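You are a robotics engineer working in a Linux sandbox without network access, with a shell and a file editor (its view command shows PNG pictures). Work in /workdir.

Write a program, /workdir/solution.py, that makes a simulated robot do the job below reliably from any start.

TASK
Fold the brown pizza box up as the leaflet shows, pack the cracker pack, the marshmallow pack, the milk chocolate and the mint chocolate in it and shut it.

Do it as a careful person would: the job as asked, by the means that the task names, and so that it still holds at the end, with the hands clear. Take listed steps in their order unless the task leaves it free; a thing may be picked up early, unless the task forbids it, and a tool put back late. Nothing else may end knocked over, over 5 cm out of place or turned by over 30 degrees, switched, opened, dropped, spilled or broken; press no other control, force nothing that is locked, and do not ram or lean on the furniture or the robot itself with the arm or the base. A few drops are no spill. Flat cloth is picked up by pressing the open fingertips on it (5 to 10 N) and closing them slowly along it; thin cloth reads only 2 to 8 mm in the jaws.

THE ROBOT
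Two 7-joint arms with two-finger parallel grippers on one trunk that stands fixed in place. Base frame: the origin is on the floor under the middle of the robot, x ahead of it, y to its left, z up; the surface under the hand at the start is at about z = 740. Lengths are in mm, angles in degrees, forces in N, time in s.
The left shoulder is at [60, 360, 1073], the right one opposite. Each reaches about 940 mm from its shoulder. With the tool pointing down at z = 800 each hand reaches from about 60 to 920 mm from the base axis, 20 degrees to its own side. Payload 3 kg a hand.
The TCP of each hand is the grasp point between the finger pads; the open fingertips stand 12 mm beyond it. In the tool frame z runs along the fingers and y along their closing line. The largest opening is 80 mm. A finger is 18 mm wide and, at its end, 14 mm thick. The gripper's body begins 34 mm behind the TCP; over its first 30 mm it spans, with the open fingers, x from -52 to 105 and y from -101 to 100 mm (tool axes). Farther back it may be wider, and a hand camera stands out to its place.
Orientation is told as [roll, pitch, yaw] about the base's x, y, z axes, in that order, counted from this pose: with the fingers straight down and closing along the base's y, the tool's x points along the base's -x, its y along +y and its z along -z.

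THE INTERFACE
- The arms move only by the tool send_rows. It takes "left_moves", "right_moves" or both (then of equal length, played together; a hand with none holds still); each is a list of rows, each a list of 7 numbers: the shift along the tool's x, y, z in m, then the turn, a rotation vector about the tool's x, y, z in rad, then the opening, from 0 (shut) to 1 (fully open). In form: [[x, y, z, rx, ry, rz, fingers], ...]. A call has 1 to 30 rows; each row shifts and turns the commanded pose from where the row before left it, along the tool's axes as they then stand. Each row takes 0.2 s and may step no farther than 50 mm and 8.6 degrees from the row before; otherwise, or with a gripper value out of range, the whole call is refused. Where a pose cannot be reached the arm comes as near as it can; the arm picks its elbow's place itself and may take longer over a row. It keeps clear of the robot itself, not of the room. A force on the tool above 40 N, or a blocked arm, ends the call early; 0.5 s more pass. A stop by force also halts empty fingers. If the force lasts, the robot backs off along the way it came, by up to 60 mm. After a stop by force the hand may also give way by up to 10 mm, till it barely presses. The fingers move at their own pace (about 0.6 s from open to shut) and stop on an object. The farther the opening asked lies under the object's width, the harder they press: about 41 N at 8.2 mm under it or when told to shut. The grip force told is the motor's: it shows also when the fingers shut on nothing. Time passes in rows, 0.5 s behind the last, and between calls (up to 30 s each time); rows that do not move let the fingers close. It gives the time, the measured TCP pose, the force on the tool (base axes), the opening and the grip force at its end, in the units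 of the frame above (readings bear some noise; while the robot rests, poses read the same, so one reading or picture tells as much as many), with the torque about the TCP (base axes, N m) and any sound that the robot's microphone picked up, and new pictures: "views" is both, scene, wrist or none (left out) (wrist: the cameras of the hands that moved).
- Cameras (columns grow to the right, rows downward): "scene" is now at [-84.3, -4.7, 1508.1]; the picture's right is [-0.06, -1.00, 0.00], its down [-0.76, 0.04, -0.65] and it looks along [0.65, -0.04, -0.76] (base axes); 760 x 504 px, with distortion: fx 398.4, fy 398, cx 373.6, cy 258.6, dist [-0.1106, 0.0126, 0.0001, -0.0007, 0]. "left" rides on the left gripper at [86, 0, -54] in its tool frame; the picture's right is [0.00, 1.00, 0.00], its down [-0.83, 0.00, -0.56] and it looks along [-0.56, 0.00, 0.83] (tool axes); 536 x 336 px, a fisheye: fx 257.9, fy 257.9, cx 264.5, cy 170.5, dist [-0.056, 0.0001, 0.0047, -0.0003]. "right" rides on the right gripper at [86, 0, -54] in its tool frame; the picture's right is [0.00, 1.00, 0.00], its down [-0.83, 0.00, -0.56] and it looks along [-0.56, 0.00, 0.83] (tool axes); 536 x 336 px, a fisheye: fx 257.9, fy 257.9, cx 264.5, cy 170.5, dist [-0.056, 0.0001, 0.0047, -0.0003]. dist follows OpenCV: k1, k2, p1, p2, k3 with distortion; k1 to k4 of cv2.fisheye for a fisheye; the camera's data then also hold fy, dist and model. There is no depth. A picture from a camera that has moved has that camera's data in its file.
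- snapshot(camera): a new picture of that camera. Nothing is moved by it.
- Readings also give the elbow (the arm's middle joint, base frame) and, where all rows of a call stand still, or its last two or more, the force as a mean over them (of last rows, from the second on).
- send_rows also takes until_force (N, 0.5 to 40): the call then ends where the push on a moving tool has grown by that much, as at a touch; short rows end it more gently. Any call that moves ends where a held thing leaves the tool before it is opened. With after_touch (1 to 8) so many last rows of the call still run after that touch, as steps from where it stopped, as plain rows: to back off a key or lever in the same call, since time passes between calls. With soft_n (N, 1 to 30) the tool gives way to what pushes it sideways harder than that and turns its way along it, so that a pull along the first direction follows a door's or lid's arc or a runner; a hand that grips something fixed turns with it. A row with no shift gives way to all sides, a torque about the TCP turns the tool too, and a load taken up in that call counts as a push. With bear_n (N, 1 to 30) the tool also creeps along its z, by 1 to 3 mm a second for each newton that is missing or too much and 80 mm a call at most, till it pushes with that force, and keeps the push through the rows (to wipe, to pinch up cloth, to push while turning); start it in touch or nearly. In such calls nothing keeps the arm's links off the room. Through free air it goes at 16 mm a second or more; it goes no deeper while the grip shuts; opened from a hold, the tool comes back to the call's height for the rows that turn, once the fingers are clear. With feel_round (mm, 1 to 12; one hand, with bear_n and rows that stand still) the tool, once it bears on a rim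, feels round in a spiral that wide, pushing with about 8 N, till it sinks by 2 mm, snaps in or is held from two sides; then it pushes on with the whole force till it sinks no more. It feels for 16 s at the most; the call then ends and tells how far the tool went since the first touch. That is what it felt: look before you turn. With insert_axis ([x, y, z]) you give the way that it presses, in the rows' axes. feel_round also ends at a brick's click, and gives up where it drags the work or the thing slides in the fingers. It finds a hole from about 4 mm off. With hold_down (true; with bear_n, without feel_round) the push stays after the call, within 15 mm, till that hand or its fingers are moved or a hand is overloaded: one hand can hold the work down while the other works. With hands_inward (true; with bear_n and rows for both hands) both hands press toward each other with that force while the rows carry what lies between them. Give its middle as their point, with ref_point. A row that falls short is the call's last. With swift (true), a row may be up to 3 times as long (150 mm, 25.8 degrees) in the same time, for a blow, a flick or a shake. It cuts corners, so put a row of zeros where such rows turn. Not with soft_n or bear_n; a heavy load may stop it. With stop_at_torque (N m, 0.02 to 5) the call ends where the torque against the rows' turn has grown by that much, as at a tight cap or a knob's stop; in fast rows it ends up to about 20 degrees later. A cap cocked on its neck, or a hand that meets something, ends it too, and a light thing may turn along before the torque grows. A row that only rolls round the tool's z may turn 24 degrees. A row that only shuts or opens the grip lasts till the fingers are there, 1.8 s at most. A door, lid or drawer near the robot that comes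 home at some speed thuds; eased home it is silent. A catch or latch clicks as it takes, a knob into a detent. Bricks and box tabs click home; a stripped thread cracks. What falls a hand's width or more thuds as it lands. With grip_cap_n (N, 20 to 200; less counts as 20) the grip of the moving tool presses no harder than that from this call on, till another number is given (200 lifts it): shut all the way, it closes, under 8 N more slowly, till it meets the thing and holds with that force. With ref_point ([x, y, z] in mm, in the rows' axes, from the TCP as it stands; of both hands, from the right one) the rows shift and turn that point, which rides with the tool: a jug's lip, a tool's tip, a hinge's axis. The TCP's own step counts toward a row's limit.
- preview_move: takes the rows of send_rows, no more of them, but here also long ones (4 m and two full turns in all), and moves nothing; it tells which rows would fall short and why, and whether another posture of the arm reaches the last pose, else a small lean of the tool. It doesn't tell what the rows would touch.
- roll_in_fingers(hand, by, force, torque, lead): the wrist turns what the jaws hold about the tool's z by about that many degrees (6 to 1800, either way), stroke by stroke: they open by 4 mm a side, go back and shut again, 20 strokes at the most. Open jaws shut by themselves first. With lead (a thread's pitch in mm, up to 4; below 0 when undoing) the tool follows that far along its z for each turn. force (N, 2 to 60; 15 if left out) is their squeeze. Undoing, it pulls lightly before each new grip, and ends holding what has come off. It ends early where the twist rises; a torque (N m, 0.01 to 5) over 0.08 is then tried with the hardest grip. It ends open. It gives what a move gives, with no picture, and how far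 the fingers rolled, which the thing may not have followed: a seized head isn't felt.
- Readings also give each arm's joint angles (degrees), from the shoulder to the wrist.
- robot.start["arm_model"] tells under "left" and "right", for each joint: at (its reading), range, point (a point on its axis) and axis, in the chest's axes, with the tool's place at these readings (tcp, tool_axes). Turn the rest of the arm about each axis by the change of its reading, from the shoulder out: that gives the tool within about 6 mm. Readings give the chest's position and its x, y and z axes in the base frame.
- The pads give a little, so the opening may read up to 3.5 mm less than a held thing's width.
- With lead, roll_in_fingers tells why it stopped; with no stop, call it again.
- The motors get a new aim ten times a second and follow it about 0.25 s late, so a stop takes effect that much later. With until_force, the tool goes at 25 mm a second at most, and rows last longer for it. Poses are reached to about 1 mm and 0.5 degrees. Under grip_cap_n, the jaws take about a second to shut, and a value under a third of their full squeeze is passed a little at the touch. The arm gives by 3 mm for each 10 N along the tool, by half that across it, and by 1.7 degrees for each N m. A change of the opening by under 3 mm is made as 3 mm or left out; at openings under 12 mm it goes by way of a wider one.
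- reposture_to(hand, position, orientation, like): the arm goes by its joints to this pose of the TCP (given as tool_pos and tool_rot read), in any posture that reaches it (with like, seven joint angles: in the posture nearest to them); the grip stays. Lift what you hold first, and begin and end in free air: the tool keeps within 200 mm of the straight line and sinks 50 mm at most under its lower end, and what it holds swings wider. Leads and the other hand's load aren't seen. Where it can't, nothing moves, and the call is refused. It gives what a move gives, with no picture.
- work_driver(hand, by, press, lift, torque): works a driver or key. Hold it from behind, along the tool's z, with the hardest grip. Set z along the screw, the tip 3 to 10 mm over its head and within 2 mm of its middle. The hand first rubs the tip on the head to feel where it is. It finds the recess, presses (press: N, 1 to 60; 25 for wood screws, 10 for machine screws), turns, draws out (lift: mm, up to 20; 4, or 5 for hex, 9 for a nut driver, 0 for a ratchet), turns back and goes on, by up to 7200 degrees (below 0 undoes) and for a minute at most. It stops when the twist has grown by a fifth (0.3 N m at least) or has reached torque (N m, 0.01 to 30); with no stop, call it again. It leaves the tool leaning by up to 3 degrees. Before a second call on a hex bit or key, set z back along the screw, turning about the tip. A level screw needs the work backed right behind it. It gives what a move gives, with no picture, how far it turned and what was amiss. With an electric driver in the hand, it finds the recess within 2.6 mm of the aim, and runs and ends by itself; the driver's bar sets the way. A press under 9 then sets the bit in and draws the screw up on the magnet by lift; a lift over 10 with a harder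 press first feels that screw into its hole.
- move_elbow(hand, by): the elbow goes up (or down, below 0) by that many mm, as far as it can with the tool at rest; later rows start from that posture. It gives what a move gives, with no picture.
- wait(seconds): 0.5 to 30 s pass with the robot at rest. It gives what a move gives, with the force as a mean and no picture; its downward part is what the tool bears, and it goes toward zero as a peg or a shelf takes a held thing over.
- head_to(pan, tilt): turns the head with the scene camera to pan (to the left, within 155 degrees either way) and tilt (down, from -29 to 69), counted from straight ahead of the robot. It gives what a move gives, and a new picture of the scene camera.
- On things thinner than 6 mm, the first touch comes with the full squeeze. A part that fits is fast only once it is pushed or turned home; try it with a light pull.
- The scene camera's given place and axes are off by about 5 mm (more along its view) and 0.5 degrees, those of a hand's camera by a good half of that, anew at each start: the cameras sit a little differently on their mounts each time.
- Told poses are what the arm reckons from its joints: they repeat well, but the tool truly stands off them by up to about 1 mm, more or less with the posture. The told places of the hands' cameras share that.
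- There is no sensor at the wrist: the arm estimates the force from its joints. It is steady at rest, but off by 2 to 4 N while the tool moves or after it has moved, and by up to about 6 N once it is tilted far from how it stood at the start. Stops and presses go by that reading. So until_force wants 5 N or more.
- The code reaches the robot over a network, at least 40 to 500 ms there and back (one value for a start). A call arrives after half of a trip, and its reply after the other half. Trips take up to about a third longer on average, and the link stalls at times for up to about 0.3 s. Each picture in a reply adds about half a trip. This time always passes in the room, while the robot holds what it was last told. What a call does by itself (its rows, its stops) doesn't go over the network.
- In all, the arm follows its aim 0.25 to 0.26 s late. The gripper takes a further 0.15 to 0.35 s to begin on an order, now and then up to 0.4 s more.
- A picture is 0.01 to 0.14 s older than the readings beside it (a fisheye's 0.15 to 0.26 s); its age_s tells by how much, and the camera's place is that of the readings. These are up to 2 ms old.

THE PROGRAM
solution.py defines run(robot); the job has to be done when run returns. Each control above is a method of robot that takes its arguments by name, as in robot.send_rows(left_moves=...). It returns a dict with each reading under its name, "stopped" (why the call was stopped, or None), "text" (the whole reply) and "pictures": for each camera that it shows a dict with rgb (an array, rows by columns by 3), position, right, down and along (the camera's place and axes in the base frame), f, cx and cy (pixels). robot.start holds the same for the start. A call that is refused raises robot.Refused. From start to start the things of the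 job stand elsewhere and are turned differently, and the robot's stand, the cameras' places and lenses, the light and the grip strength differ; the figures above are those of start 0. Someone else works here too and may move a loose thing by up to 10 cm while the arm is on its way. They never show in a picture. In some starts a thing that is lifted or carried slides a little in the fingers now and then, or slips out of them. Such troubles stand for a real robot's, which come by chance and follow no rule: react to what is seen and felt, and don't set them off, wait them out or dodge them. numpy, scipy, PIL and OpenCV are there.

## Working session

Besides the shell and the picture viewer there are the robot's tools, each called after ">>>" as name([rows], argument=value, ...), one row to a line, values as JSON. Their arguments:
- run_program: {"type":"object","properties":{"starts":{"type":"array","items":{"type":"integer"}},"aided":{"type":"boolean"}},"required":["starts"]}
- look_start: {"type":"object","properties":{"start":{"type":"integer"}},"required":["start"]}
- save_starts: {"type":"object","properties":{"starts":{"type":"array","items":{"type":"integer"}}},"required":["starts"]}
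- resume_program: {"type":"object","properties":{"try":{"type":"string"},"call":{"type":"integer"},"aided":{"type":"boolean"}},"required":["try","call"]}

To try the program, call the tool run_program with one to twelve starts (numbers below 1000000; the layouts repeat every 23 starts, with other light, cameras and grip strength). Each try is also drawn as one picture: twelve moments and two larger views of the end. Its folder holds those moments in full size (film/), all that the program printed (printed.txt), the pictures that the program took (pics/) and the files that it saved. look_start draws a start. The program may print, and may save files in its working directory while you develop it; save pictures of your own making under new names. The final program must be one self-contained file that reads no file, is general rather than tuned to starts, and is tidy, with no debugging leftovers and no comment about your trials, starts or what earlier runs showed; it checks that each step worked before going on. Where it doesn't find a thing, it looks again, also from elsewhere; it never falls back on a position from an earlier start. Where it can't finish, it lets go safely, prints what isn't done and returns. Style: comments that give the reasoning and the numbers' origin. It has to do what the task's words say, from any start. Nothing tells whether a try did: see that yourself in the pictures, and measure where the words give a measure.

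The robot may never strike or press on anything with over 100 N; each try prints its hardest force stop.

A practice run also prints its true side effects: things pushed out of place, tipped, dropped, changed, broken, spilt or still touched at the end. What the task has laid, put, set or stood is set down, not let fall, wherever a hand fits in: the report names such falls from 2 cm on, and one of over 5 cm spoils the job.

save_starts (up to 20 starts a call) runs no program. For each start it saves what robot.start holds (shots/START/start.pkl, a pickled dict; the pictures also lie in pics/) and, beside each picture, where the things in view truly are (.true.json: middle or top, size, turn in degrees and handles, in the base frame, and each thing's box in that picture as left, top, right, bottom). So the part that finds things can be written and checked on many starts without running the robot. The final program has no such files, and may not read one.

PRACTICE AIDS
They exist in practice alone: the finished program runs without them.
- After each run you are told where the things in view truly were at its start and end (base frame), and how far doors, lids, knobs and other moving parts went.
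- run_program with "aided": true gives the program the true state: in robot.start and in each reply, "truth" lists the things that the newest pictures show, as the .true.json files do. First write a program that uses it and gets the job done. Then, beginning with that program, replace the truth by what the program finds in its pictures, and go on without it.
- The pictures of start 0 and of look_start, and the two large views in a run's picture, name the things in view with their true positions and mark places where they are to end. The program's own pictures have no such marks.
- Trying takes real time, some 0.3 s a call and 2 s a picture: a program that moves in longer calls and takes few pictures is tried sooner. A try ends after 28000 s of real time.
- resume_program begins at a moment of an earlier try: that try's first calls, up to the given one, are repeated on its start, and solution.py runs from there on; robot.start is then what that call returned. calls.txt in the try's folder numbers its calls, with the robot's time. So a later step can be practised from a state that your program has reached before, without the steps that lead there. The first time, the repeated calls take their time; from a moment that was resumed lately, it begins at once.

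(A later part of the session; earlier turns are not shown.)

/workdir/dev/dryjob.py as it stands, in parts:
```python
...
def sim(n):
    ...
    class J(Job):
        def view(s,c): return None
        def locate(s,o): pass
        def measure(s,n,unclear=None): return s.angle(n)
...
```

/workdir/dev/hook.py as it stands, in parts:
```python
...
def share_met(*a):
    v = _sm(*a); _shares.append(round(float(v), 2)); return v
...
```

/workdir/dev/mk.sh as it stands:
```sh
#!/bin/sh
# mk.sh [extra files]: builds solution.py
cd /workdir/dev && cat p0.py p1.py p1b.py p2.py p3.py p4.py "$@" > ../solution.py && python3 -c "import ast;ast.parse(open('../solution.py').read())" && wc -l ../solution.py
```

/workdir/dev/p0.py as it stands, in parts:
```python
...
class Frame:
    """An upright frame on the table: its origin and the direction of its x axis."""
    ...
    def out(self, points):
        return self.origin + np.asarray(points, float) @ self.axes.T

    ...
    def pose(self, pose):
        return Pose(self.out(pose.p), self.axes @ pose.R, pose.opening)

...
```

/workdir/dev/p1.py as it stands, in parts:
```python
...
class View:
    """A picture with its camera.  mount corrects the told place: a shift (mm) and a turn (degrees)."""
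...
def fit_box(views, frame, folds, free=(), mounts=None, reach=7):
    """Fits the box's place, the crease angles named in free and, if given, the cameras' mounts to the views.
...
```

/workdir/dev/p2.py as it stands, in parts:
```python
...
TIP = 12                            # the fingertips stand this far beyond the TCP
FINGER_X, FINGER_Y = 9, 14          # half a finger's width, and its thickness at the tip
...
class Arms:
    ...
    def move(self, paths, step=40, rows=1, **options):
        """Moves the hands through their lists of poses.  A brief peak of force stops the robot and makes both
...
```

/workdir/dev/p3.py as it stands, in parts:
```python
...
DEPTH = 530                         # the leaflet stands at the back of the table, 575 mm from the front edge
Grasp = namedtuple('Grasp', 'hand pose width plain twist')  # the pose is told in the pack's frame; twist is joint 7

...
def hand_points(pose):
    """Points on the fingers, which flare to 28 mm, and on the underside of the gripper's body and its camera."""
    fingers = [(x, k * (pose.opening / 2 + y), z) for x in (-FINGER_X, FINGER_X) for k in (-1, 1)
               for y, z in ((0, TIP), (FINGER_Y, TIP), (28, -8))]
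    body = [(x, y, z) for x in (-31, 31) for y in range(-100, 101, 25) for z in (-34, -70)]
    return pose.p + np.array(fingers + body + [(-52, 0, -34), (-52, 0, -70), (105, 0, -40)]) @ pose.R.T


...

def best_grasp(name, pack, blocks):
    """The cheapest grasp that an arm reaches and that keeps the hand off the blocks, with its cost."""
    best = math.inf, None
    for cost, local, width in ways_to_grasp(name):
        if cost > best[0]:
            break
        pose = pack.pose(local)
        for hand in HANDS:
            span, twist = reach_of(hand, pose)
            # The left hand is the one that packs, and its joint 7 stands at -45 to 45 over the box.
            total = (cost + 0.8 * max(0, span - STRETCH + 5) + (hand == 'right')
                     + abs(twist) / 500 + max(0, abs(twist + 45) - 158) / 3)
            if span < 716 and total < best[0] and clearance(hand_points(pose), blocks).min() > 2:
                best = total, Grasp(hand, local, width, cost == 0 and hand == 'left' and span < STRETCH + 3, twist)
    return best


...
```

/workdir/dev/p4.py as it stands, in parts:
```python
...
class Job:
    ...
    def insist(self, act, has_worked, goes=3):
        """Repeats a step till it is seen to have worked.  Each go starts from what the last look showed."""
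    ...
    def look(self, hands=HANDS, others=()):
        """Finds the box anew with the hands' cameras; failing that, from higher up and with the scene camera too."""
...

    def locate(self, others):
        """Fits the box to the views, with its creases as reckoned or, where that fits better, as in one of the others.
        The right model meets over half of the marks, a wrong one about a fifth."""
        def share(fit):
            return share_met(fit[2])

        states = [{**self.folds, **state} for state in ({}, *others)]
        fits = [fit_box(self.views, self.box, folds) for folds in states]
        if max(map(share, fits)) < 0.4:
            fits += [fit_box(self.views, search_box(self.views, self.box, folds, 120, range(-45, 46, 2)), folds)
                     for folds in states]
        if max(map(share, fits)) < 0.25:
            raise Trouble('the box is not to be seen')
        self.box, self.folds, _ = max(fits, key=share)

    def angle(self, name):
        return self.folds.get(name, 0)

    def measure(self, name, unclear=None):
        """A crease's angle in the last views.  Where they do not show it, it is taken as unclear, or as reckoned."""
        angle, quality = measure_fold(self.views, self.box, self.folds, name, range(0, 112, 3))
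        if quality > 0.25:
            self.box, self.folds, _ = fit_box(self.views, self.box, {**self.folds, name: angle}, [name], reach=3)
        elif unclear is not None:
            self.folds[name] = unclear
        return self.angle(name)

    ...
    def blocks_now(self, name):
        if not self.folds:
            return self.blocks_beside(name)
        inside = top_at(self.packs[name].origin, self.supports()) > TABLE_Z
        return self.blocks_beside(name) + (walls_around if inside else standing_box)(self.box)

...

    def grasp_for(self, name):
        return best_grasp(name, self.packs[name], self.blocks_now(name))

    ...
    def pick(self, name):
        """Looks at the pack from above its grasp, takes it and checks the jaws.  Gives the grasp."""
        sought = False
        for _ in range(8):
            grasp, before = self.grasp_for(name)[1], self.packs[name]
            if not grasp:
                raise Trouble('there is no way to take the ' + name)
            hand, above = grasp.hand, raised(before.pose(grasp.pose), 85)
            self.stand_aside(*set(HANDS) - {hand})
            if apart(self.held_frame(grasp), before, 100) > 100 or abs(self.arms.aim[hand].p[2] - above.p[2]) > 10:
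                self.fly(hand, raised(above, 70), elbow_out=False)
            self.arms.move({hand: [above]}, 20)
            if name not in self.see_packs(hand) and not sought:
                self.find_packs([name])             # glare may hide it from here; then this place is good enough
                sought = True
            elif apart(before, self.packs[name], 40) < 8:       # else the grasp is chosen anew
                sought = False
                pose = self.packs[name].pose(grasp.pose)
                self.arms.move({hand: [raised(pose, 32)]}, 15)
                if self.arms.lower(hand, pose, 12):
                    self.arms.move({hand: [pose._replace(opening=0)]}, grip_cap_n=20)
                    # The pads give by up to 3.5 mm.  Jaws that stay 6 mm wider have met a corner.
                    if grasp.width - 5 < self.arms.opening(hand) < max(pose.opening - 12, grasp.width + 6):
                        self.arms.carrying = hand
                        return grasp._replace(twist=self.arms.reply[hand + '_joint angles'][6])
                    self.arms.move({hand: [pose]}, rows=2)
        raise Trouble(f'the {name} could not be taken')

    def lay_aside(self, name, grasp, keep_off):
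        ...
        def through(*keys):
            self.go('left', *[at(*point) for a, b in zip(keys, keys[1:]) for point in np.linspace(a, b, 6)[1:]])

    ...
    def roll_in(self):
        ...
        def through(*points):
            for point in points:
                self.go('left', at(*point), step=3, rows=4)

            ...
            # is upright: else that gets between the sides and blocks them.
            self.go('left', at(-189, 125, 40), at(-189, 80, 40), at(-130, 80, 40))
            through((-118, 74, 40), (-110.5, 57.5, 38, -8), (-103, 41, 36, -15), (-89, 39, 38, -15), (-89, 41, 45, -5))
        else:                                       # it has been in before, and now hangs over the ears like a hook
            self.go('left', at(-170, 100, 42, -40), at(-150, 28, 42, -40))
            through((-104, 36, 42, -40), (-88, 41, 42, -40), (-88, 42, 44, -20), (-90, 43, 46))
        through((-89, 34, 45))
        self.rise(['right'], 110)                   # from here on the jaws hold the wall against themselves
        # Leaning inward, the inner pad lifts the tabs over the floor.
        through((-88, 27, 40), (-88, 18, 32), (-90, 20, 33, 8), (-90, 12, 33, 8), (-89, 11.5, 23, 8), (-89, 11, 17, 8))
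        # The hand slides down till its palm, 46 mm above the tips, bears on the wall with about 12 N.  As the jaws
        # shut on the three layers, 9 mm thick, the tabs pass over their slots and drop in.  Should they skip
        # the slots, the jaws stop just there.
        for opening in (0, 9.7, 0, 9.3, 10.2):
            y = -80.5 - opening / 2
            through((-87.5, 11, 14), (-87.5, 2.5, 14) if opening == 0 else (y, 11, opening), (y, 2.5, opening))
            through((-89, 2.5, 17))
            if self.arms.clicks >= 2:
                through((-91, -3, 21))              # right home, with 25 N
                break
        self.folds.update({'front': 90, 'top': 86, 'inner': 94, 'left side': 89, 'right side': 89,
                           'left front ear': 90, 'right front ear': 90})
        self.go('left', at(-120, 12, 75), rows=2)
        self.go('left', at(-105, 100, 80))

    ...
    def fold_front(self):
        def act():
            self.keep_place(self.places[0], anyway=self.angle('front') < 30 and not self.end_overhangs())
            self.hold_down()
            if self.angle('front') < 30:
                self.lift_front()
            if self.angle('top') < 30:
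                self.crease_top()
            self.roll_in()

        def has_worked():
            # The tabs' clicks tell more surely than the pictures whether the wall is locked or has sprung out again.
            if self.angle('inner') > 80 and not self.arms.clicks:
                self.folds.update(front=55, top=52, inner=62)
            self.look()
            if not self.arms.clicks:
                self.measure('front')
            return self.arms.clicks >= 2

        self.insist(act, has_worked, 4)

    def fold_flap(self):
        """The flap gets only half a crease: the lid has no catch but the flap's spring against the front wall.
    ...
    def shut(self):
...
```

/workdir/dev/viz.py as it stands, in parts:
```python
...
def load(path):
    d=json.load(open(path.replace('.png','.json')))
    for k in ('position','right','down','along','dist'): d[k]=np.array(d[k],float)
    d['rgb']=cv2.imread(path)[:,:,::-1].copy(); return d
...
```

```bash
cd /workdir && cat dev/p1.py | sed -n 1,298p
```

```text
# ---------------------------------------------------------------------------------------------------
# The blank.  All figures were measured on rectified pictures of it.  The card is 3 mm thick and folds
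# about its middle plane.
# ---------------------------------------------------------------------------------------------------
HALF = 1.5
FLOOR_X, FLOOR_Y, WALL = 79, 84, 47.5
TIP_Y = -184                        # free edge of the inner wall, between its two tabs
BACK, LID, LID_X, RIM = 49, 159, 74.5, 40     # back wall, lid length and half width, wings' and flap's width
LID_Y, FLAP_Y = FLOOR_Y + BACK, FLOOR_Y + BACK + LID


def both_sides(half):
    return half + [(-x, y) for x, y in half[::-1]]


def make_panels():
    """name: (kind of fold, parent, point on the crease, direction away from the parent, convex outline)"""
    panels = {
        'floor': (None, None, (0, 0), Y, both_sides([(79, -84), (79, 84)])),
        'front': ('front', 'floor', (0, -84), -Y, both_sides([(79.5, -131.5), (79.5, -84)])),
        'top': ('top', 'front', (0, -131.5), -Y, both_sides([(77, -138.5), (77, -131.5)])),
        'inner': ('inner', 'top', (0, -138.5), -Y, both_sides([(75, TIP_Y), (75, -138.5)])),
        'back': ('back', 'floor', (0, 84), Y, both_sides([(79.5, 84), (79.5, LID_Y)])),
        'lid': ('lid', 'back', (0, LID_Y), Y, both_sides([(LID_X, LID_Y), (LID_X, FLAP_Y)])),
        'flap': ('flap', 'lid', (0, FLAP_Y), Y, both_sides([(69, FLAP_Y), (58, FLAP_Y + RIM)]))}
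    wing = [(7, 0), (9, 10), (17, 20), (30, 31), (51, 40), (137, 40), (152, 0)]
    for hand, k in SIDE.items():
        def mirrored(outline):
            return [(k * x, y) for x, y in outline]
        side = hand + ' side'
        panels[side] = (side, 'floor', (k * 79, 0), k * X, mirrored([(79, -81), (126.5, -81), (126.5, 81), (79, 81)]))
        for end, e, y in ((' front ear', -1, -81), (' back ear', 1, 81)):
            panels[hand + end] = (hand + end, side, (0, y), e * Y, mirrored(
                [(82, y), (125, y), (125, e * 119 - 1), (116, e * 138.5 - 1), (82, e * 138.5 - 1)]))
        panels[hand + ' tab'] = (None, 'inner', (0, 0), Y, mirrored([(26, -187), (60, -187), (60, TIP_Y), (26, TIP_Y)]))
        panels[hand + ' wing'] = (hand + ' wing', 'lid', (k * LID_X, 0), k * X,
                                  mirrored([(LID_X + r, LID_Y + d) for d, r in wing]))
    return panels


PANELS = make_panels()
# Creases show as dark lines while both their panels lie flat: (the outer panel, from, to).
CREASES = [('front', (-72, -84), (72, -84)), ('back', (-72, 84), (72, 84)), ('lid', (-68, LID_Y), (68, LID_Y)),
           ('flap', (-62, FLAP_Y), (62, FLAP_Y))]
CREASES += [(hand + part, (k * x, y0), (k * x, y1)) for hand, k in SIDE.items()
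            for part, x, y0, y1 in ((' side', FLOOR_X, -72, 76), (' wing', LID_X, 150, 278))]


def fold_up(folds):
    """Where each panel's flat coordinates lie in the box frame, as (R, t), for these crease angles."""
    places = {}
    for name, (_, parent, point, away, _) in PANELS.items():
        R, t = places.get(parent, (np.eye(3), HALF * Z))
        Q, point = turn(np.cross(away, Z), folds.get(name, 0)), vec(*point, 0)
        places[name] = R @ Q, t + R @ (point - Q @ point)
    return places


def spaced(a, b, step=6):
    """Points along the line from a to b, clear of its ends, and its direction."""
    a, b = np.array(a, float), np.array(b, float)
    n = int(np.linalg.norm(b - a) / step)
    return [(a + (b - a) * (i + 1) / (n + 1), unit(b - a)) for i in range(n)]


def make_marks():
    """Sample points on both faces' edges of every panel, and on the creases."""
    marks = []
    for index, panel in enumerate(PANELS.values()):
        outline = panel[4]
        for a, b in zip(outline, outline[1:] + outline[:1]):
            marks += [(index, p, d, False) for z in (-HALF, HALF) for p, d in spaced((*a, z), (*b, z))]
    for name, a, b in CREASES:
        marks += [(list(PANELS).index(name), p, d, True) for p, d in spaced((*a, HALF), (*b, HALF))]
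    return [np.array(column) for column in zip(*marks)]


MARK_PANEL, MARK_POINT, MARK_ALONG, MARK_CREASE = make_marks()


def mark_places(places, which=slice(None), shift=0.0):
    R, t = (np.array(part)[MARK_PANEL[which]] for part in zip(*places.values()))
    return np.einsum('nij,nj->ni', R, MARK_POINT[which] + shift * MARK_ALONG[which]) + t


def shadow(eye, points, z=0.0):
    """Where the rays from the eye through the points meet the level z."""
    return eye + (points - eye) * ((z - eye[2]) / (points[..., 2:] - eye[2]))


def faces_seen(eye, places, spots):
    """What the eye (box frame) sees before these spots on the table: how far that face of the card looks up
    (its normal's z), and the height at which it is met, which is negative for the bare table."""
    upward, top = np.zeros(spots.shape[:-1]), np.full(spots.shape[:-1], -9.0)
    for (R, t), panel in zip(places.values(), PANELS.values()):
        corners = np.array([(x, y, z) for x, y in panel[4] for z in (-HALF, HALF)]) @ R.T + t
        hull = ConvexHull(shadow(eye, corners)[:, :2]).equations
        hit = np.nonzero((spots[..., :2] @ hull[:, :2].T < -hull[:, 2]).all(-1))
        facing = (eye - t) @ R[:, 2]
        height = eye[2] * (1 - facing / ((eye - spots[hit]) @ R[:, 2] + 1e-9))
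        height = height.clip(corners[:, 2].min(), corners[:, 2].max())
        upward[hit] = np.where(height > top[hit], R[2, 2] * np.sign(facing), upward[hit])
        top[hit] = np.maximum(height, top[hit])
    return upward, top


def visible_marks(eye, places):
    """The marks to be seen from the eye.  Card that faces up is bright and steep card is dark, so these are the rim
    of what shows bright, and the creases in it.  Gives their numbers, their shadows and their outward normals there."""
    spots = shadow(eye, mark_places(places))
    normals = np.cross(unit(shadow(eye, mark_places(places, shift=1.0)) - spots + 1e-9 * X), Z)
    upward, top = faces_seen(eye, places, spots + vec(-6, -3.5, -1, 1, 3.5, 6)[:, None, None] * normals)
    bright = upward > cos(60)
    flip = bright[4]
    normals[flip] *= -1
    inner, outer = np.where(flip, bright[3:5], bright[1:3]), np.where(flip, bright[:3], bright[3:])
    rim = inner.all(0) & ~outer.any(0) & ~MARK_CREASE
    crease = MARK_CREASE & ((upward > cos(5)) & (top < 4)).all(0)
    which = np.flatnonzero(rim | crease)
    return which, spots[which], normals[which]


# ---------------------------------------------------------------------------------------------------
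# Pictures
# ---------------------------------------------------------------------------------------------------
class View:
    """A picture with its camera.  mount corrects the told place: a shift (mm) and a turn (degrees)."""

    def __init__(self, name, picture, mount):
        self.name, self.picture = name, picture
        self.told_axes = Rotation.from_matrix(np.array([picture[k] for k in ('right', 'down', 'along')]).T).as_matrix()
        self.remount(mount)
        self.logs = np.log(cv2.GaussianBlur(np.asarray(picture['rgb'], np.float32), (0, 0), 0.7) + 4)
        r, g, b = np.moveaxis(self.logs, 2, 0)
        # Card is lighter and yellower than wood.  Green set against this mix of red and blue stays the
        # same in shade and under glare; its weight makes hue and lightness count about alike.
        self.card = g + 4 * (g - 0.65 * r - 0.35 * b)
        self.light = (r + g) / 2
        # The hands, the leaflet and glare are far less brown than wood and card: they count as unseen.
        brown = cv2.GaussianBlur(r - b, (0, 0), 1.2)
        self.card[brown < np.percentile(brown, 75) - 0.5] = math.nan

    def remount(self, mount):
        self.eye = np.array(self.picture['position']) + self.told_axes @ mount[:3]
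        self.axes = self.told_axes @ Rotation.from_rotvec(np.radians(mount[3:])).as_matrix()

    def project(self, points):
        x, y, z = np.moveaxis((points - self.eye) @ self.axes, -1, 0)
        c, k = self.picture, self.picture['dist']
        if c['model'] == 'fisheye':
            r = np.hypot(x, y) + 1e-9
            t = np.arctan2(r, z)
            s = t * np.polyval([k[3], k[2], k[1], k[0], 1], t * t) / r
            u, v, seen = x * s, y * s, t < 1.02      # the picture's round rim lies at about 1.05 rad
        else:
            a, b = x / np.maximum(z, 1), y / np.maximum(z, 1)
            r2 = a * a + b * b
            s = np.polyval([k[4], k[1], k[0], 1], r2)
            u = a * s + 2 * k[2] * a * b + k[3] * (r2 + 2 * a * a)
            v = b * s + k[2] * (r2 + 2 * b * b) + 2 * k[3] * a * b
            seen = r2 < 2
        return np.where(seen[..., None], np.stack([c['f'] * u + c['cx'], c['fy'] * v + c['cy']], -1), -9.0)

    def sample(self, image, points):
        """The image's values at a 2-D array of points; NaN outside the picture."""
        uv = self.project(points).astype(np.float32)
        if not uv.size:
            return np.zeros(uv.shape[:2])
        return cv2.remap(image, uv[..., 0], uv[..., 1], cv2.INTER_LINEAR, borderValue=(math.nan,) * 4)


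def grid(frame, xs, ys, z=0.0):
    x, y = np.meshgrid(xs, ys)
    return frame.out(np.stack([x, y, np.full(x.shape, float(z))], -1))


def slopes(image, blur, soft):
    """The image's gradient, scaled so that any edge well above soft counts about 1."""
    image = cv2.GaussianBlur(image, (0, 0), blur)
    g = np.nan_to_num(np.stack(np.gradient(image)[::-1], -1))
    return (g / (np.linalg.norm(g, axis=-1, keepdims=True) + soft)).astype(np.float32)


def search_box(views, frame, folds, reach, turns):
    """The frame within reach of the given one at which the box's outline best follows the edges in the views."""
    cell, radius = 3, 130                       # mm per cell; cells to the farthest point of the outline
    span = np.arange(-radius - reach // cell, radius + reach // cell + 1) * cell
    maps = [slopes(v.sample(v.card, grid(frame, span, span)), 1.2, 0.04) for v in views]
    outlines = [visible_marks(frame.into(v.eye), fold_up(folds)) for v in views]
    best = -1, frame
    for angle in turns:
        score = 0
        for edges, (which, spots, normals) in zip(maps, outlines):
            keep, R = ~MARK_CREASE[which], turn(Z, angle)
            u, v = (np.round(spots[keep] @ R.T / cell).astype(int)[:, :2] + radius).clip(0, 2 * radius).T
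            pattern = np.zeros((2 * radius + 1, 2 * radius + 1, 2), np.float32)
            pattern[v, u] = -(normals[keep] @ R.T)[:, :2] / keep.sum()
            score = score + cv2.matchTemplate(edges, pattern, cv2.TM_CCORR) / len(views)
        row, column = np.unravel_index(score.argmax(), score.shape)
        if score.max() > best[0]:
            best = score.max(), frame.moved(span[column + radius], span[row + radius], angle)
    return best[1]


def find_edges(view, frame, folds, reach):
    """Looks across each visible mark, up to reach mm either way, for the card's edge or the crease's line."""
    which, spots, normals = visible_marks(frame.into(view.eye), fold_up(folds))
    step, arm = 0.5, 5                          # an edge is compared 2.5 mm to either side, a line 4 mm
    offsets = np.arange(-reach - 8 * step, reach + 8.5 * step, step)
    across = spots[:, None] + offsets[None, :, None] * normals[:, None]
    strips = [frame.out(across + side * np.cross(normals, Z)[:, None]) for side in (-2, 0, 2)]
    card, light = (np.mean([view.sample(image, s) for s in strips], 0) for image in (view.card, view.light))
    n = len(offsets)

    def at(profile, shift):
        return profile[:, 8 + shift:n - 8 + shift]

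    edge = sum(at(card, -k) - at(card, k) for k in range(1, arm + 1)) / arm
    line = (at(light, -8) + at(light, 8)) / 2 - (at(light, -2) + at(light, 0) + at(light, 2)) / 3
    # Scaled by the least contrast that stands out from the grain of wood and card.
    strength = np.where(MARK_CREASE[which, None], line / 0.025, edge / 0.15)
    inside = np.isfinite(strength).all(1)
    strength = np.nan_to_num(strength)
    peak = strength.argmax(1).clip(1, strength.shape[1] - 2)
    a, b, c = (strength[np.arange(len(peak)), peak + k] for k in (-1, 0, 1))
    found = inside & (b > 1) & (b >= a) & (b >= c)
    offset = offsets[8 + peak] + step * (a - c) / (2 * (a - 2 * b + c) - 1e-9)
    # The card's cut face is darker than its top, so a lower edge shows 0.5 mm too far in, an upper one too far out.
    offset -= np.where(MARK_CREASE[which], 0, MARK_POINT[which, 2] / 3)
    points = frame.out(spots + offset[:, None] * normals)[found]
    normals = normals[found] @ frame.axes.T
    pixels = np.linalg.norm(view.project(points + normals) - view.project(points), axis=1)
    return dict(which=which[found], rays=(points - view.eye) @ view.axes, normals=normals,
                weight=pixels.clip(0, 1.2), offset=offset[found], expected=which[inside])


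def fit_box(views, frame, folds, free=(), mounts=None, reach=7):
    """Fits the box's place, the crease angles named in free and, if given, the cameras' mounts to the views.
    Gives the frame, the folds, and for each panel how many marks were met and how many were in view."""
    folds, names = dict(folds), list(mounts or ())
    mount_error = vec(3, 3, 3, 0.3, 0.3, 0.3)       # of a hand's camera, by the robot's data sheet

    def unpack(p):
        for i, name in enumerate(names):
            mounts[name] = p[3 + len(free) + 6 * i:][:6].copy()
        for view in views:
            if view.name in names:
                view.remount(mounts[view.name])
        return frame.moved(*p[:3]), {**folds, **dict(zip(free, p[3:]))}

    def misses(p):
        place, angles = unpack(p)
        places, z = fold_up(angles), frame.origin[2]
        return [e['weight'] * np.sum(e['normals'] * (shadow(v.eye, place.out(mark_places(places, e['which'])), z)
                                                     - shadow(v.eye, v.eye + e['rays'] @ v.axes.T, z)), 1)
                for v, e in zip(views, edges)]

    def residuals(p):
        # The weak pull toward the last values keeps what the views do not show from running off.
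        return np.concatenate(misses(p) + [0.02 * (p - start)] + [mounts[n] / mount_error for n in names])

    for width in (reach, reach / 2 + 1, 3, 2.5):
        edges = [find_edges(view, frame, folds, width) for view in views]
        start = np.concatenate([np.zeros(3), [folds.get(n, 0) for n in free]] + [mounts[n] for n in names])
        p = least_squares(residuals, start, loss='cauchy', f_scale=width / 5, x_scale='jac', max_nfev=10).x
        met = np.concatenate([e['which'][abs(miss) < 1.2] for e, miss in zip(edges, misses(p))])
        frame, folds = unpack(p)
    counts = [np.bincount(MARK_PANEL[marks], minlength=len(PANELS))
              for marks in (met, np.concatenate([e['expected'] for e in edges]))]
    return frame, folds, dict(zip(PANELS, zip(*counts)))


def share_met(counts, names=PANELS):
    met, expected = np.sum([counts[name] for name in names], 0)
    return met / max(expected, 8)


def measure_fold(views, frame, folds, name, angles):
    """The one of these angles of a crease at which the edges that swing with it are met best, and how well (0 to 1).
    Seen edge on, they lie on the crease itself, where any raised panel has an edge; so such marks do not count."""
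    _, parent, point, away, _ = PANELS[name]
    swings = np.linalg.norm(mark_places(fold_up({name: 60})) - mark_places(fold_up({})), axis=1) > 12
    R, t = fold_up(folds)[parent]
    crease = (vec(*point, 0) + np.outer((0, 10), np.cross(away, Z))) @ R.T + t

    def score(angle):
        met, expected, tried = 0, 10, {**folds, name: angle}          # a few marks may be met by chance
        for view in views:
            edges, eye = find_edges(view, frame, tried, 3), frame.into(view.eye)
            a, b = shadow(eye, crease)
            counts = swings & (abs(np.cross(shadow(eye, mark_places(fold_up(tried))) - a, unit(b - a))[:, 2]) > 8)
            met += counts[edges['which']] @ (1 - (edges['offset'] / 3) ** 2)
            expected += counts[edges['expected']].sum()
        return met / expected

    scores = [score(angle) for angle in angles]
    return angles[np.argmax(scores)], max(scores)
```

```bash
cd /workdir && cat dev/vt.py | head -40; cat > dev/ft.py <<'EOF'
"""front wall: locked or sprung, from saved looks"""
import sys, glob, pickle
exec(open('/workdir/dev/vt.py').read())
LOCK={'front':90,'top':86,'inner':94,'left side':89,'right side':89,'left front ear':90,'right front ear':90}
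SPR={**LOCK,'front':53,'top':54,'inner':62,'left side':86,'right side':86,'left front ear':85,'right front ear':85}
for f in sorted(glob.glob('/workdir/runs/0[45][0-9]_*/looks.pkl')):
    try: L=pickle.load(open(f,'rb'))
    except Exception as e: continue
    for l in L:
        if l['step'][:1]!=['fold_front'] or len(l['pics'])!=2: continue
        T=l['truth']; a={k[16:]:round(t['now']) for k,t in T.items() if 'now' in t}
        views=[View(n,p,l['mounts'][n]) for n,p in l['pics']]
        fr=Frame(*l['box']); out=[]
        for st in (LOCK,SPR):
            fo={**l['folds'],**st}
            f2,_,c=fit_box(views,fr,fo)
            out.append((round(share_met(c),2),round(share_met(c,['front','top','inner']),2),[tuple(map(int,c[k])) for k in ('front','top','inner')]))
        print(f.split('/')[3],l['n'],[a.get(k) for k in ('front wall','wall top','inner wall')],*out,flush=True)
EOF
timeout 550 python3 dev/ft.py
```

```text
import sys,glob,json,time; sys.path.insert(0,'/workdir/dev')
for f in ('p0','p1','p1b'): exec(open(f'/workdir/dev/{f}.py').read())
np.set_printoptions(precision=2,suppress=True,linewidth=170)
def loadpic(path):
    d=json.load(open(path.replace('.png','.json'))); d['rgb']=cv2.imread(path)[:,:,::-1].copy(); return d
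def V_(path,mount=None): return View(path.split('_')[-1][:-4],loadpic(path),np.zeros(6) if mount is None else mount)
def truth(n): return {t['name']:t for c in ('scene','left','right') for t in json.load(open(f'/workdir/shots/{n%23}/pics/000_{c}.true.json'))['things']}
def tframe(n):
    t=truth(n); b=t['brown pizza box']
    piv = {'front wall': (0, -84), 'back wall': (0, 84), 'left side': (-79, 2), 'right side': (79, 2),'lid':(0,133),'lid flap':(0,292),'wall top': (0, -132), 'inner wall': (0, -139)}
    P=[(complex(*v),complex(*t['brown pizza box '+k]['pivot'][:2])) for k,v in piv.items() if 'brown pizza box '+k in t]+[(0,complex(*b['centre'][:2]))]
    a,q=np.array(P).T; r=np.sum((q-q.mean())*np.conj(a-a.mean())); r/=abs(r); o=q.mean()-r*a.mean()
    return Frame(o.real,o.imag,740,np.degrees(np.angle(r)))
def err(f,t): return np.r_[t.into(f.origin)[:2],wrap(f.yaw-t.yaw)]
def overlay(v,frame,folds,sc=2,reach=2.5):
    im=cv2.resize(np.ascontiguousarray(v.picture['rgb'][:,:,::-1]),None,fx=sc,fy=sc,interpolation=cv2.INTER_CUBIC)
    w,s,n=visible_marks(frame.into(v.eye),fold_up(folds)); e=find_edges(v,frame,folds,reach)
    for k,(u,vv) in zip(w,v.project(frame.out(s))): cv2.circle(im,(int(round((u+.5)*sc-.5)),int(round((vv+.5)*sc-.5))),1,(0,255,0) if k in e['which'] else (0,0,255),-1)
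    return im
046_start17 181 [89, 87, 92] (np.float64(0.84), np.float64(0.89), [(0, 0), (45, 54), (88, 95)]) (np.float64(0.69), np.float64(0.01), [(0, 21), (0, 52), (1, 24)])
047_start0 201 [90, 82, 97] (np.float64(0.79), np.float64(0.87), [(0, 0), (25, 29), (82, 94)]) (np.float64(0.64), np.float64(0.04), [(1, 20), (1, 52), (2, 22)])
047_start1 206 [89, 86, 93] (np.float64(0.73), np.float64(0.52), [(0, 0), (7, 29), (57, 94)]) (np.float64(0.63), np.float64(0.08), [(0, 21), (1, 43), (6, 23)])
047_start6 205 [89, 87, 92] (np.float64(0.77), np.float64(0.62), [(0, 0), (25, 54), (67, 94)]) (np.float64(0.66), np.float64(0.01), [(0, 21), (0, 52), (1, 24)])
049_start0 192 [89, 89, 90] (np.float64(0.76), np.float64(0.75), [(0, 0), (78, 104), (69, 93)]) (np.float64(0.62), np.float64(0.05), [(1, 25), (0, 52), (4, 25)])
049_start21 217 [None, 48, 62] (np.float64(0.57), np.float64(0.16), [(0, 2), (17, 104), (15, 93)]) (np.float64(0.62), np.float64(0.13), [(8, 27), (0, 27), (3, 33)])
049_start21 232 [47, 52, 62] (np.float64(0.59), np.float64(0.31), [(1, 4), (37, 104), (25, 93)]) (np.float64(0.61), np.float64(0.06), [(1, 21), (0, 52), (5, 26)])
049_start21 247 [45, 52, 62] (np.float64(0.67), np.float64(0.5), [(3, 4), (54, 104), (42, 92)]) (np.float64(0.62), np.float64(0.06), [(1, 22), (0, 52), (5, 27)])
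049_start21 262 [41, 54, 62] (np.float64(0.66), np.float64(0.38), [(1, 2), (35, 104), (39, 92)]) (np.float64(0.61), np.float64(0.03), [(0, 22), (0, 52), (3, 26)])
049_start6 191 [90, 81, 98] (np.float64(0.82), np.float64(0.79), [(0, 0), (56, 79), (80, 93)]) (np.float64(0.68), np.float64(0.03), [(1, 22), (0, 52), (2, 24)])
051_start11 211 [36, 54, 3] (np.float64(0.52), np.float64(0.18), [(0, 0), (5, 79), (26, 94)]) (np.float64(0.59), np.float64(0.26), [(3, 19), (21, 51), (0, 22)])
051_start11 241 [35, 55, 8] (np.float64(0.59), np.float64(0.18), [(0, 0), (6, 79), (26, 95)]) (np.float64(0.67), np.float64(0.28), [(2, 20), (24, 51), (0, 22)])
051_start11 277 [34, 55, 8] (np.float64(0.53), np.float64(0.17), [(0, 0), (2, 54), (24, 95)]) (np.float64(0.57), np.float64(0.23), [(1, 19), (20, 51), (0, 21)])
051_start11 311 [35, 56, 16] (np.float64(0.58), np.float64(0.25), [(4, 6), (11, 104), (36, 93)]) (np.float64(0.57), np.float64(0.15), [(10, 74), (8, 25), (0, 21)])
051_start17 225 [51, 52, 62] (np.float64(0.6), np.float64(0.2), [(0, 0), (1, 79), (33, 94)]) (np.float64(0.63), np.float64(0.03), [(1, 21), (0, 52), (2, 24)])
051_start17 282 [89, 88, 92] (np.float64(0.81), np.float64(0.85), [(0, 0), (78, 104), (90, 94)]) (np.float64(0.63), np.float64(0.02), [(0, 28), (0, 52), (2, 25)])
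051_start21 211 [36, 54, 4] (np.float64(0.58), np.float64(0.28), [(0, 3), (18, 104), (37, 93)]) (np.float64(0.58), np.float64(0.16), [(13, 66), (8, 50), (1, 22)])
051_start21 272 [22, 55, 1] (np.float64(0.56), np.float64(0.24), [(5, 51), (19, 104), (36, 93)]) (np.float64(0.53), np.float64(0.04), [(5, 70), (0, 2), (3, 121)])
051_start21 283 [None, None, 1] (np.float64(0.58), np.float64(0.2), [(1, 2), (10, 79), (24, 92)]) (np.float64(0.64), np.float64(0.38), [(2, 22), (35, 52), (1, 25)])
051_start21 351 [21, 58, 0] (np.float64(0.52), np.float64(0.17), [(1, 8), (4, 104), (29, 94)]) (np.float64(0.53), np.float64(0.05), [(5, 72), (0, 2), (0, 21)])
051_start21 362 [None, None, 0] (np.float64(0.59), np.float64(0.17), [(0, 2), (3, 54), (22, 94)]) (np.float64(0.65), np.float64(0.4), [(1, 22), (38, 52), (0, 24)])
051_start21 430 [14, 48, -2] (np.float64(0.5), np.float64(0.22), [(12, 51), (3, 104), (40, 97)]) (np.float64(0.56), np.float64(0.03), [(2, 20), (0, 32), (0, 22)])
051_start4 224 [90, 81, 98] (np.float64(0.65), np.float64(0.48), [(2, 2), (56, 104), (38, 94)]) (np.float64(0.58), np.float64(0.03), [(0, 30), (1, 52), (2, 26)])
052_start15 209 [89, 88, 92] (np.float64(0.82), np.float64(0.7), [(1, 2), (71, 104), (68, 93)]) (np.float64(0.67), np.float64(0.05), [(0, 19), (0, 49), (5, 25)])
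052_start17 224 [89, 88, 91] (np.float64(0.84), np.float64(0.88), [(2, 2), (83, 104), (91, 94)]) (np.float64(0.65), np.float64(0.02), [(0, 28), (0, 52), (2, 25)])
052_start18 226 [89, 86, 93] (np.float64(0.79), np.float64(0.75), [(0, 0), (65, 104), (83, 93)]) (np.float64(0.59), np.float64(0.01), [(0, 28), (0, 52), (1, 25)])
052_start7 225 [90, 80, 99] (np.float64(0.74), np.float64(0.71), [(0, 0), (76, 104), (64, 93)]) (np.float64(0.63), np.float64(0.04), [(0, 24), (0, 52), (4, 24)])
053_start13 198 [90, 81, 98] (np.float64(0.79), np.float64(0.69), [(0, 0), (68, 104), (68, 93)]) (np.float64(0.67), np.float64(0.06), [(1, 25), (1, 52), (4, 25)])
053_start20 227 [None, 47, 64] (np.float64(0.51), np.float64(0.1), [(0, 3), (1, 104), (19, 93)]) (np.float64(0.53), np.float64(0.04), [(1, 31), (0, 52), (3, 28)])
053_start20 290 [None, None, 65] (np.float64(0.53), np.float64(0.16), [(0, 3), (19, 104), (13, 94)]) (np.float64(0.57), np.float64(0.08), [(6, 35), (0, 52), (4, 31)])
053_start30 230 [89, 84, 95] (np.float64(0.79), np.float64(0.81), [(2, 2), (81, 104), (78, 93)]) (np.float64(0.62), np.float64(0.06), [(0, 25), (1, 52), (5, 26)])
053_start40 217 [90, 81, 98] (np.float64(0.75), np.float64(0.81), [(0, 0), (42, 54), (79, 95)]) (np.float64(0.59), np.float64(0.02), [(0, 24), (0, 52), (2, 24)])
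054_start2 227 [89, 84, 95] (np.float64(0.83), np.float64(0.86), [(2, 2), (64, 79), (83, 93)]) (np.float64(0.7), np.float64(0.02), [(0, 25), (0, 52), (2, 25)])
054_start20 211 [90, 80, 99] (np.float64(0.76), np.float64(0.71), [(0, 0), (70, 104), (70, 93)]) (np.float64(0.6), np.float64(0.04), [(0, 24), (0, 52), (4, 25)])
054_start3 198 [90, 81, 98] (np.float64(0.83), np.float64(0.75), [(0, 0), (71, 104), (77, 94)]) (np.float64(0.69), np.float64(0.1), [(2, 28), (0, 46), (8, 26)])
055_start1 233 [89, 88, 91] (np.float64(0.73), np.float64(0.56), [(0, 0), (37, 79), (60, 93)]) (np.float64(0.64), np.float64(0.06), [(1, 21), (2, 44), (2, 24)])
055_start11 250 [89, 88, 92] (np.float64(0.68), np.float64(0.57), [(2, 2), (46, 79), (52, 94)]) (np.float64(0.6), np.float64(0.01), [(0, 27), (0, 52), (1, 26)])
055_start14 241 [89, 88, 91] (np.float64(0.71), np.float64(0.54), [(0, 0), (59, 104), (48, 94)]) (np.float64(0.63), np.float64(0.04), [(0, 22), (0, 52), (4, 26)])
055_start21 287 [90, 70, 108] (np.float64(0.73), np.float64(0.62), [(0, 0), (57, 104), (66, 93)]) (np.float64(0.63), np.float64(0.04), [(0, 21), (0, 52), (4, 26)])
055_start21 343 [89, 88, 91] (np.float64(0.72), np.float64(0.73), [(0, 0), (52, 79), (72, 92)]) (np.float64(0.62), np.float64(0.03), [(0, 17), (0, 52), (3, 26)])
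056_start10 197 [89, 88, 91] (np.float64(0.71), np.float64(0.85), [(0, 0), (0, 4), (84, 95)]) (np.float64(0.57), np.float64(0.02), [(0, 20), (0, 52), (2, 23)])
056_start12 249 [89, 89, 90] (np.float64(0.8), np.float64(0.71), [(0, 0), (37, 54), (69, 95)]) (np.float64(0.66), np.float64(0.03), [(1, 24), (0, 47), (2, 21)])
056_start22 227 [89, 84, 95] (np.float64(0.84), np.float64(0.75), [(0, 0), (36, 54), (75, 94)]) (np.float64(0.69), np.float64(0.05), [(1, 22), (1, 52), (3, 23)])
056_start22 305 [89, 87, 92] (np.float64(0.78), np.float64(0.68), [(0, 0), (67, 104), (67, 94)]) (np.float64(0.67), np.float64(0.05), [(0, 22), (2, 52), (3, 24)])
056_start44 268 [89, 86, 94] (np.float64(0.79), np.float64(0.72), [(2, 2), (75, 104), (67, 93)]) (np.float64(0.63), np.float64(0.05), [(1, 21), (0, 52), (4, 26)])
056_start5 319 [89, 87, 92] (np.float64(0.79), np.float64(0.73), [(0, 0), (64, 79), (63, 94)]) (np.float64(0.65), np.float64(0.04), [(1, 19), (1, 52), (2, 24)])
056_start7 222 [89, 88, 91] (np.float64(0.74), np.float64(0.59), [(0, 0), (67, 104), (50, 93)]) (np.float64(0.65), np.float64(0.03), [(1, 25), (1, 52), (1, 25)])
056_start8 217 [89, 88, 91] (np.float64(0.74), np.float64(0.65), [(0, 0), (75, 104), (53, 94)]) (np.float64(0.65), np.float64(0.03), [(0, 17), (1, 51), (2, 25)])
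056_start9 248 [89, 88, 91] (np.float64(0.76), np.float64(0.74), [(0, 0), (74, 104), (72, 94)]) (np.float64(0.65), np.float64(0.06), [(0, 25), (1, 52), (5, 25)])
```

```bash
cd /workdir && cat > dev/ms.py <<'EOF'
import glob,re,ast,collections,sys
D=collections.defaultdict(list)
NM={'left wing':'left lid wing','right wing':'right lid wing','flap':'lid flap','front':'front wall'}
for f in sorted(glob.glob('/workdir/runs/0[5-9][0-9]_*/log.txt')):
    tr={}
    for l in open(f):
        m=re.search(r"true (\{.*?\}) est",l)
        if m: tr=ast.literal_eval(m[1])
        m=re.search(r"measured (.*) (\d+) q ([\d.]+)",l)
        if m:
            t=tr.get(NM.get(m[1],m[1])); k=m[1].replace('left ','').replace('right ','')
            D[k].append((float(m[3]),int(m[2]),t,f.split('/')[3]))
for k,v in D.items():
    good=[q for q,a,t,_ in v if t is not None and abs(a-t)<10]
    print(k,len(v),'good q: min %.2f p10 %.2f med %.2f'%(min(good),sorted(good)[len(good)//10],sorted(good)[len(good)//2]) if good else '')
    print('   bad',[(q,a,t) for q,a,t,f in v if t is None or abs(a-t)>=10])
EOF
python3 dev/ms.py
```

```text
side 54 good q: min 0.49 p10 0.54 med 0.61
   bad []
front ear 55 good q: min 0.16 p10 0.22 med 0.38
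   bad [(0.19, 102, 87), (0.2, 105, 85), (0.18, 102, 84), (0.21, 102, 85)]
back ear 55 good q: min 0.17 p10 0.32 med 0.46
   bad [(0.28, 0, 84)]
front 14 good q: min 0.31 p10 0.31 med 0.34
   bad [(0.42, 45, 35), (0.42, 45, 34), (0.51, 0, 22), (0.63, 3, 21), (0.3, 36, 14), (0.28, 51, None), (0.37, 48, None), (0.26, 42, 90), (0.3, 45, 89)]
wing 12 
   bad [(0.52, 84, None), (0.62, 90, None), (0.59, 87, None), (0.52, 84, None), (0.57, 87, None), (0.58, 90, None), (0.57, 87, None), (0.63, 90, None), (0.62, 87, None), (0.52, 87, None), (0.6, 87, None), (0.53, 87, None)]
flap 6 
   bad [(0.85, 54, None), (0.44, 54, None), (0.64, 51, None), (0.63, 57, None), (0.66, 54, None), (0.56, 57, None)]
lid 6 good q: min 0.42 p10 0.42 med 0.46
   bad []
```

```bash
cd /workdir && python3 - <<'EOF'
s=open('dev/p4.py').read()
old=s[s.index("        # Leaning inward, the inner pad lifts the tabs over the floor."):s.index("        self.folds.update({'front': 90, 'top': 86")]
new='''        through((-88, 27, 40), (-88, 18, 32), (-90, 20, 33, 8), (-90, 12, 33, 8))
        for _ in range(4):
            # Leaning inward, the inner pad lifts the tabs over the floor.
            through((-89, 11.5, 23, 8), (-89, 11, 17, 8), (-87.5, 11, 14))
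            # The palm, 46 mm above the tips, then bears on the wall with 10 N, so that the tabs drop into their slots
            # as the jaws shut.  With the pads off the card again, it presses them home with 20 N.
            through((-87.5, 2, 14), (-80.5, 2, 0), (-89, 2, 17), (-91, -3, 21))
            if self.arms.clicks >= 2:
                break
'''
s=s.replace(old,new)
old=s[s.index("            # The tabs' clicks tell more surely"):s.index("        self.insist(act, has_worked, 4)\n\n    def fold_flap")]
new='''            # The tabs click as they lock.  Should that go unheard, the pictures decide: they meet over half of the
            # locked wall's marks, and a quarter if it has sprung out again.
            self.look()
            if self.angle('inner') > 80:
                if self.arms.clicks >= 2 or share_met(fit_box(self.views, self.box, self.folds)[2], ['top', 'inner']) > 0.5:
                    return True
                self.folds.update(front=55, top=52, inner=62)
                self.locate()
            self.measure('front')
            return False

'''
s=s.replace(old,new)
s=s.replace("    def locate(self, others):","    def locate(self, others=()):")
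s=s.replace("""        if quality > 0.25:
            self.box""","""        if quality > (0.25 if abs(angle - self.angle(name)) < 40 else 0.35):        # a surprise needs more proof
            self.box""")
s=s.replace("""    def grasp_for(self, name):
        return best_grasp(name, self.packs[name], self.blocks_now(name))""","""    def grasp_for(self, name, margin=MARGIN):
        return best_grasp(name, self.packs[name], self.blocks_now(name), margin)""")
s=s.replace("""        sought = False
        for _ in range(8):
            grasp, before = self.grasp_for(name)[1], self.packs[name]""","""        sought, margin = False, MARGIN
        for _ in range(8):
            grasp, before = self.grasp_for(name, margin)[1] or self.grasp_for(name, 1)[1], self.packs[name]""")
s=s.replace("""                    self.arms.move({hand: [pose]}, rows=2)
        raise""","""                    self.arms.move({hand: [pose]}, rows=2)
                margin += 3                         # something was in the way
        raise""")
open('dev/p4.py','w').write(s)
s=open('dev/p3.py').read()
s=s.replace("""Grasp = namedtuple(""","""MARGIN = 4                          # between a finger and what lies beside it; a pack is placed to about 2 mm
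Grasp = namedtuple(""")
s=s.replace("def best_grasp(name, pack, blocks):","def best_grasp(name, pack, blocks, margin=MARGIN):")
s=s.replace("blocks).min() > 2:","blocks).min() > margin:")
s=s.replace("""    fingers = [(x, k * (pose.opening / 2 + y), z) for x in (-FINGER_X, FINGER_X) for k in (-1, 1)
               for y, z in ((0, TIP), (FINGER_Y, TIP), (28, -8))]""","""    fingers = [(x, k * (pose.opening / 2 + y), z) for x in (-FINGER_X, 0, FINGER_X) for k in (-1, 1)
               for y, z in ((0, TIP), (7, TIP), (FINGER_Y, TIP), (21, 2), (28, -8))]""")
open('dev/p3.py','w').write(s)
EOF
sed -i 's/def locate(s,o): pass/def locate(s,o=()): pass/' dev/dryjob.py
(timeout 570 python3 dev/dryjob.py -n 0 1 2 3 4 5 6 7 8 9 10 11 > /tmp/d1.txt 2>&1 &  timeout 570 python3 dev/dryjob.py -n 12 13 14 15 16 17 18 19 20 21 22 > /tmp/d2.txt 2>&1; wait); cut -c1-200 /tmp/d1.txt /tmp/d2.txt
```

```text
0 t107 mar/l0>(604,174) min/l0>(692,238) cra/l1>(812,222)
1 t117 mar/l0>(652,94) mil/r2>(764,78) cra/l17>(812,246)
2 t135 mil/l0>(604,158) mar/l0>(788,142) cra/r1>(708,78) cra/l0>(796,254)
3 t95 mar/l1>(796,254) cra/r3>(692,206)
4 t115 mar/l3>(812,222) cra/l7>(780,334) mil/r5>(660,278)
5 t133 mar/l0>(764,110) cra/r5>(620,174) min/l2>(724,230) mil/l3>(652,78)
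6 t109 mil/l0>(532,174) min/l0>(764,118) mar/l0>(588,278)
7 t131 cra/l0>(796,158) mar/r2>(644,142) mil/l2>(700,230) min/l1>(548,150)
8 t106 mil/l1>(724,142) min/l1>(804,182) mar/l0>(732,270)
9 t169 mil/l0>(628,70) cra/r5>(748,198) min/l3>(748,78) mar/r3>(668,126) mil/l4>(828,278)
10 t84 mil/l0>(604,94) cra/l5>(812,222)
11 t142 mar/l0>(716,126) min/r1>(644,70) mil/r3>(772,54) cra/l9>(804,182)
12 t112 mar/l0>(756,150) min/l0>(556,150) cra/r3>(644,254)
13 t88 mar/l0>(788,134) cra/l4>(812,238)
14 t108 mar/l0>(700,150) mil/l1>(820,278) cra/l19>(788,118)
15 t85 min/l0>(708,126) cra/l2>(820,302)
16 t106 cra/l0>(764,134) mil/l0>(588,198) mar/l9>(812,262)
17 t104 mil/l0>(604,94) cra/l0>(756,126) min/l0>(580,190)
18 t118 mar/l1>(772,102) cra/r6>(596,94) cra/l0>(820,278)
19 t139 mil/l1>(684,190) mar/l16>(812,222) cra/r9>(732,-2) cra/l0>(820,334)
20 t116 mar/l0>(740,174) mil/r1>(564,142) cra/l9>(820,278)
21 t165 mar/l1>(780,102) cra/r8>(772,190) cra/l3>(804,206) mil/r1>(724,-10) mil/l0>(700,158)
22 t89 min/l0>(676,102) cra/r4>(692,230)
```

```bash
cd /workdir && dev/mk.sh hook.py
```

```text
1802 ../solution.py
```

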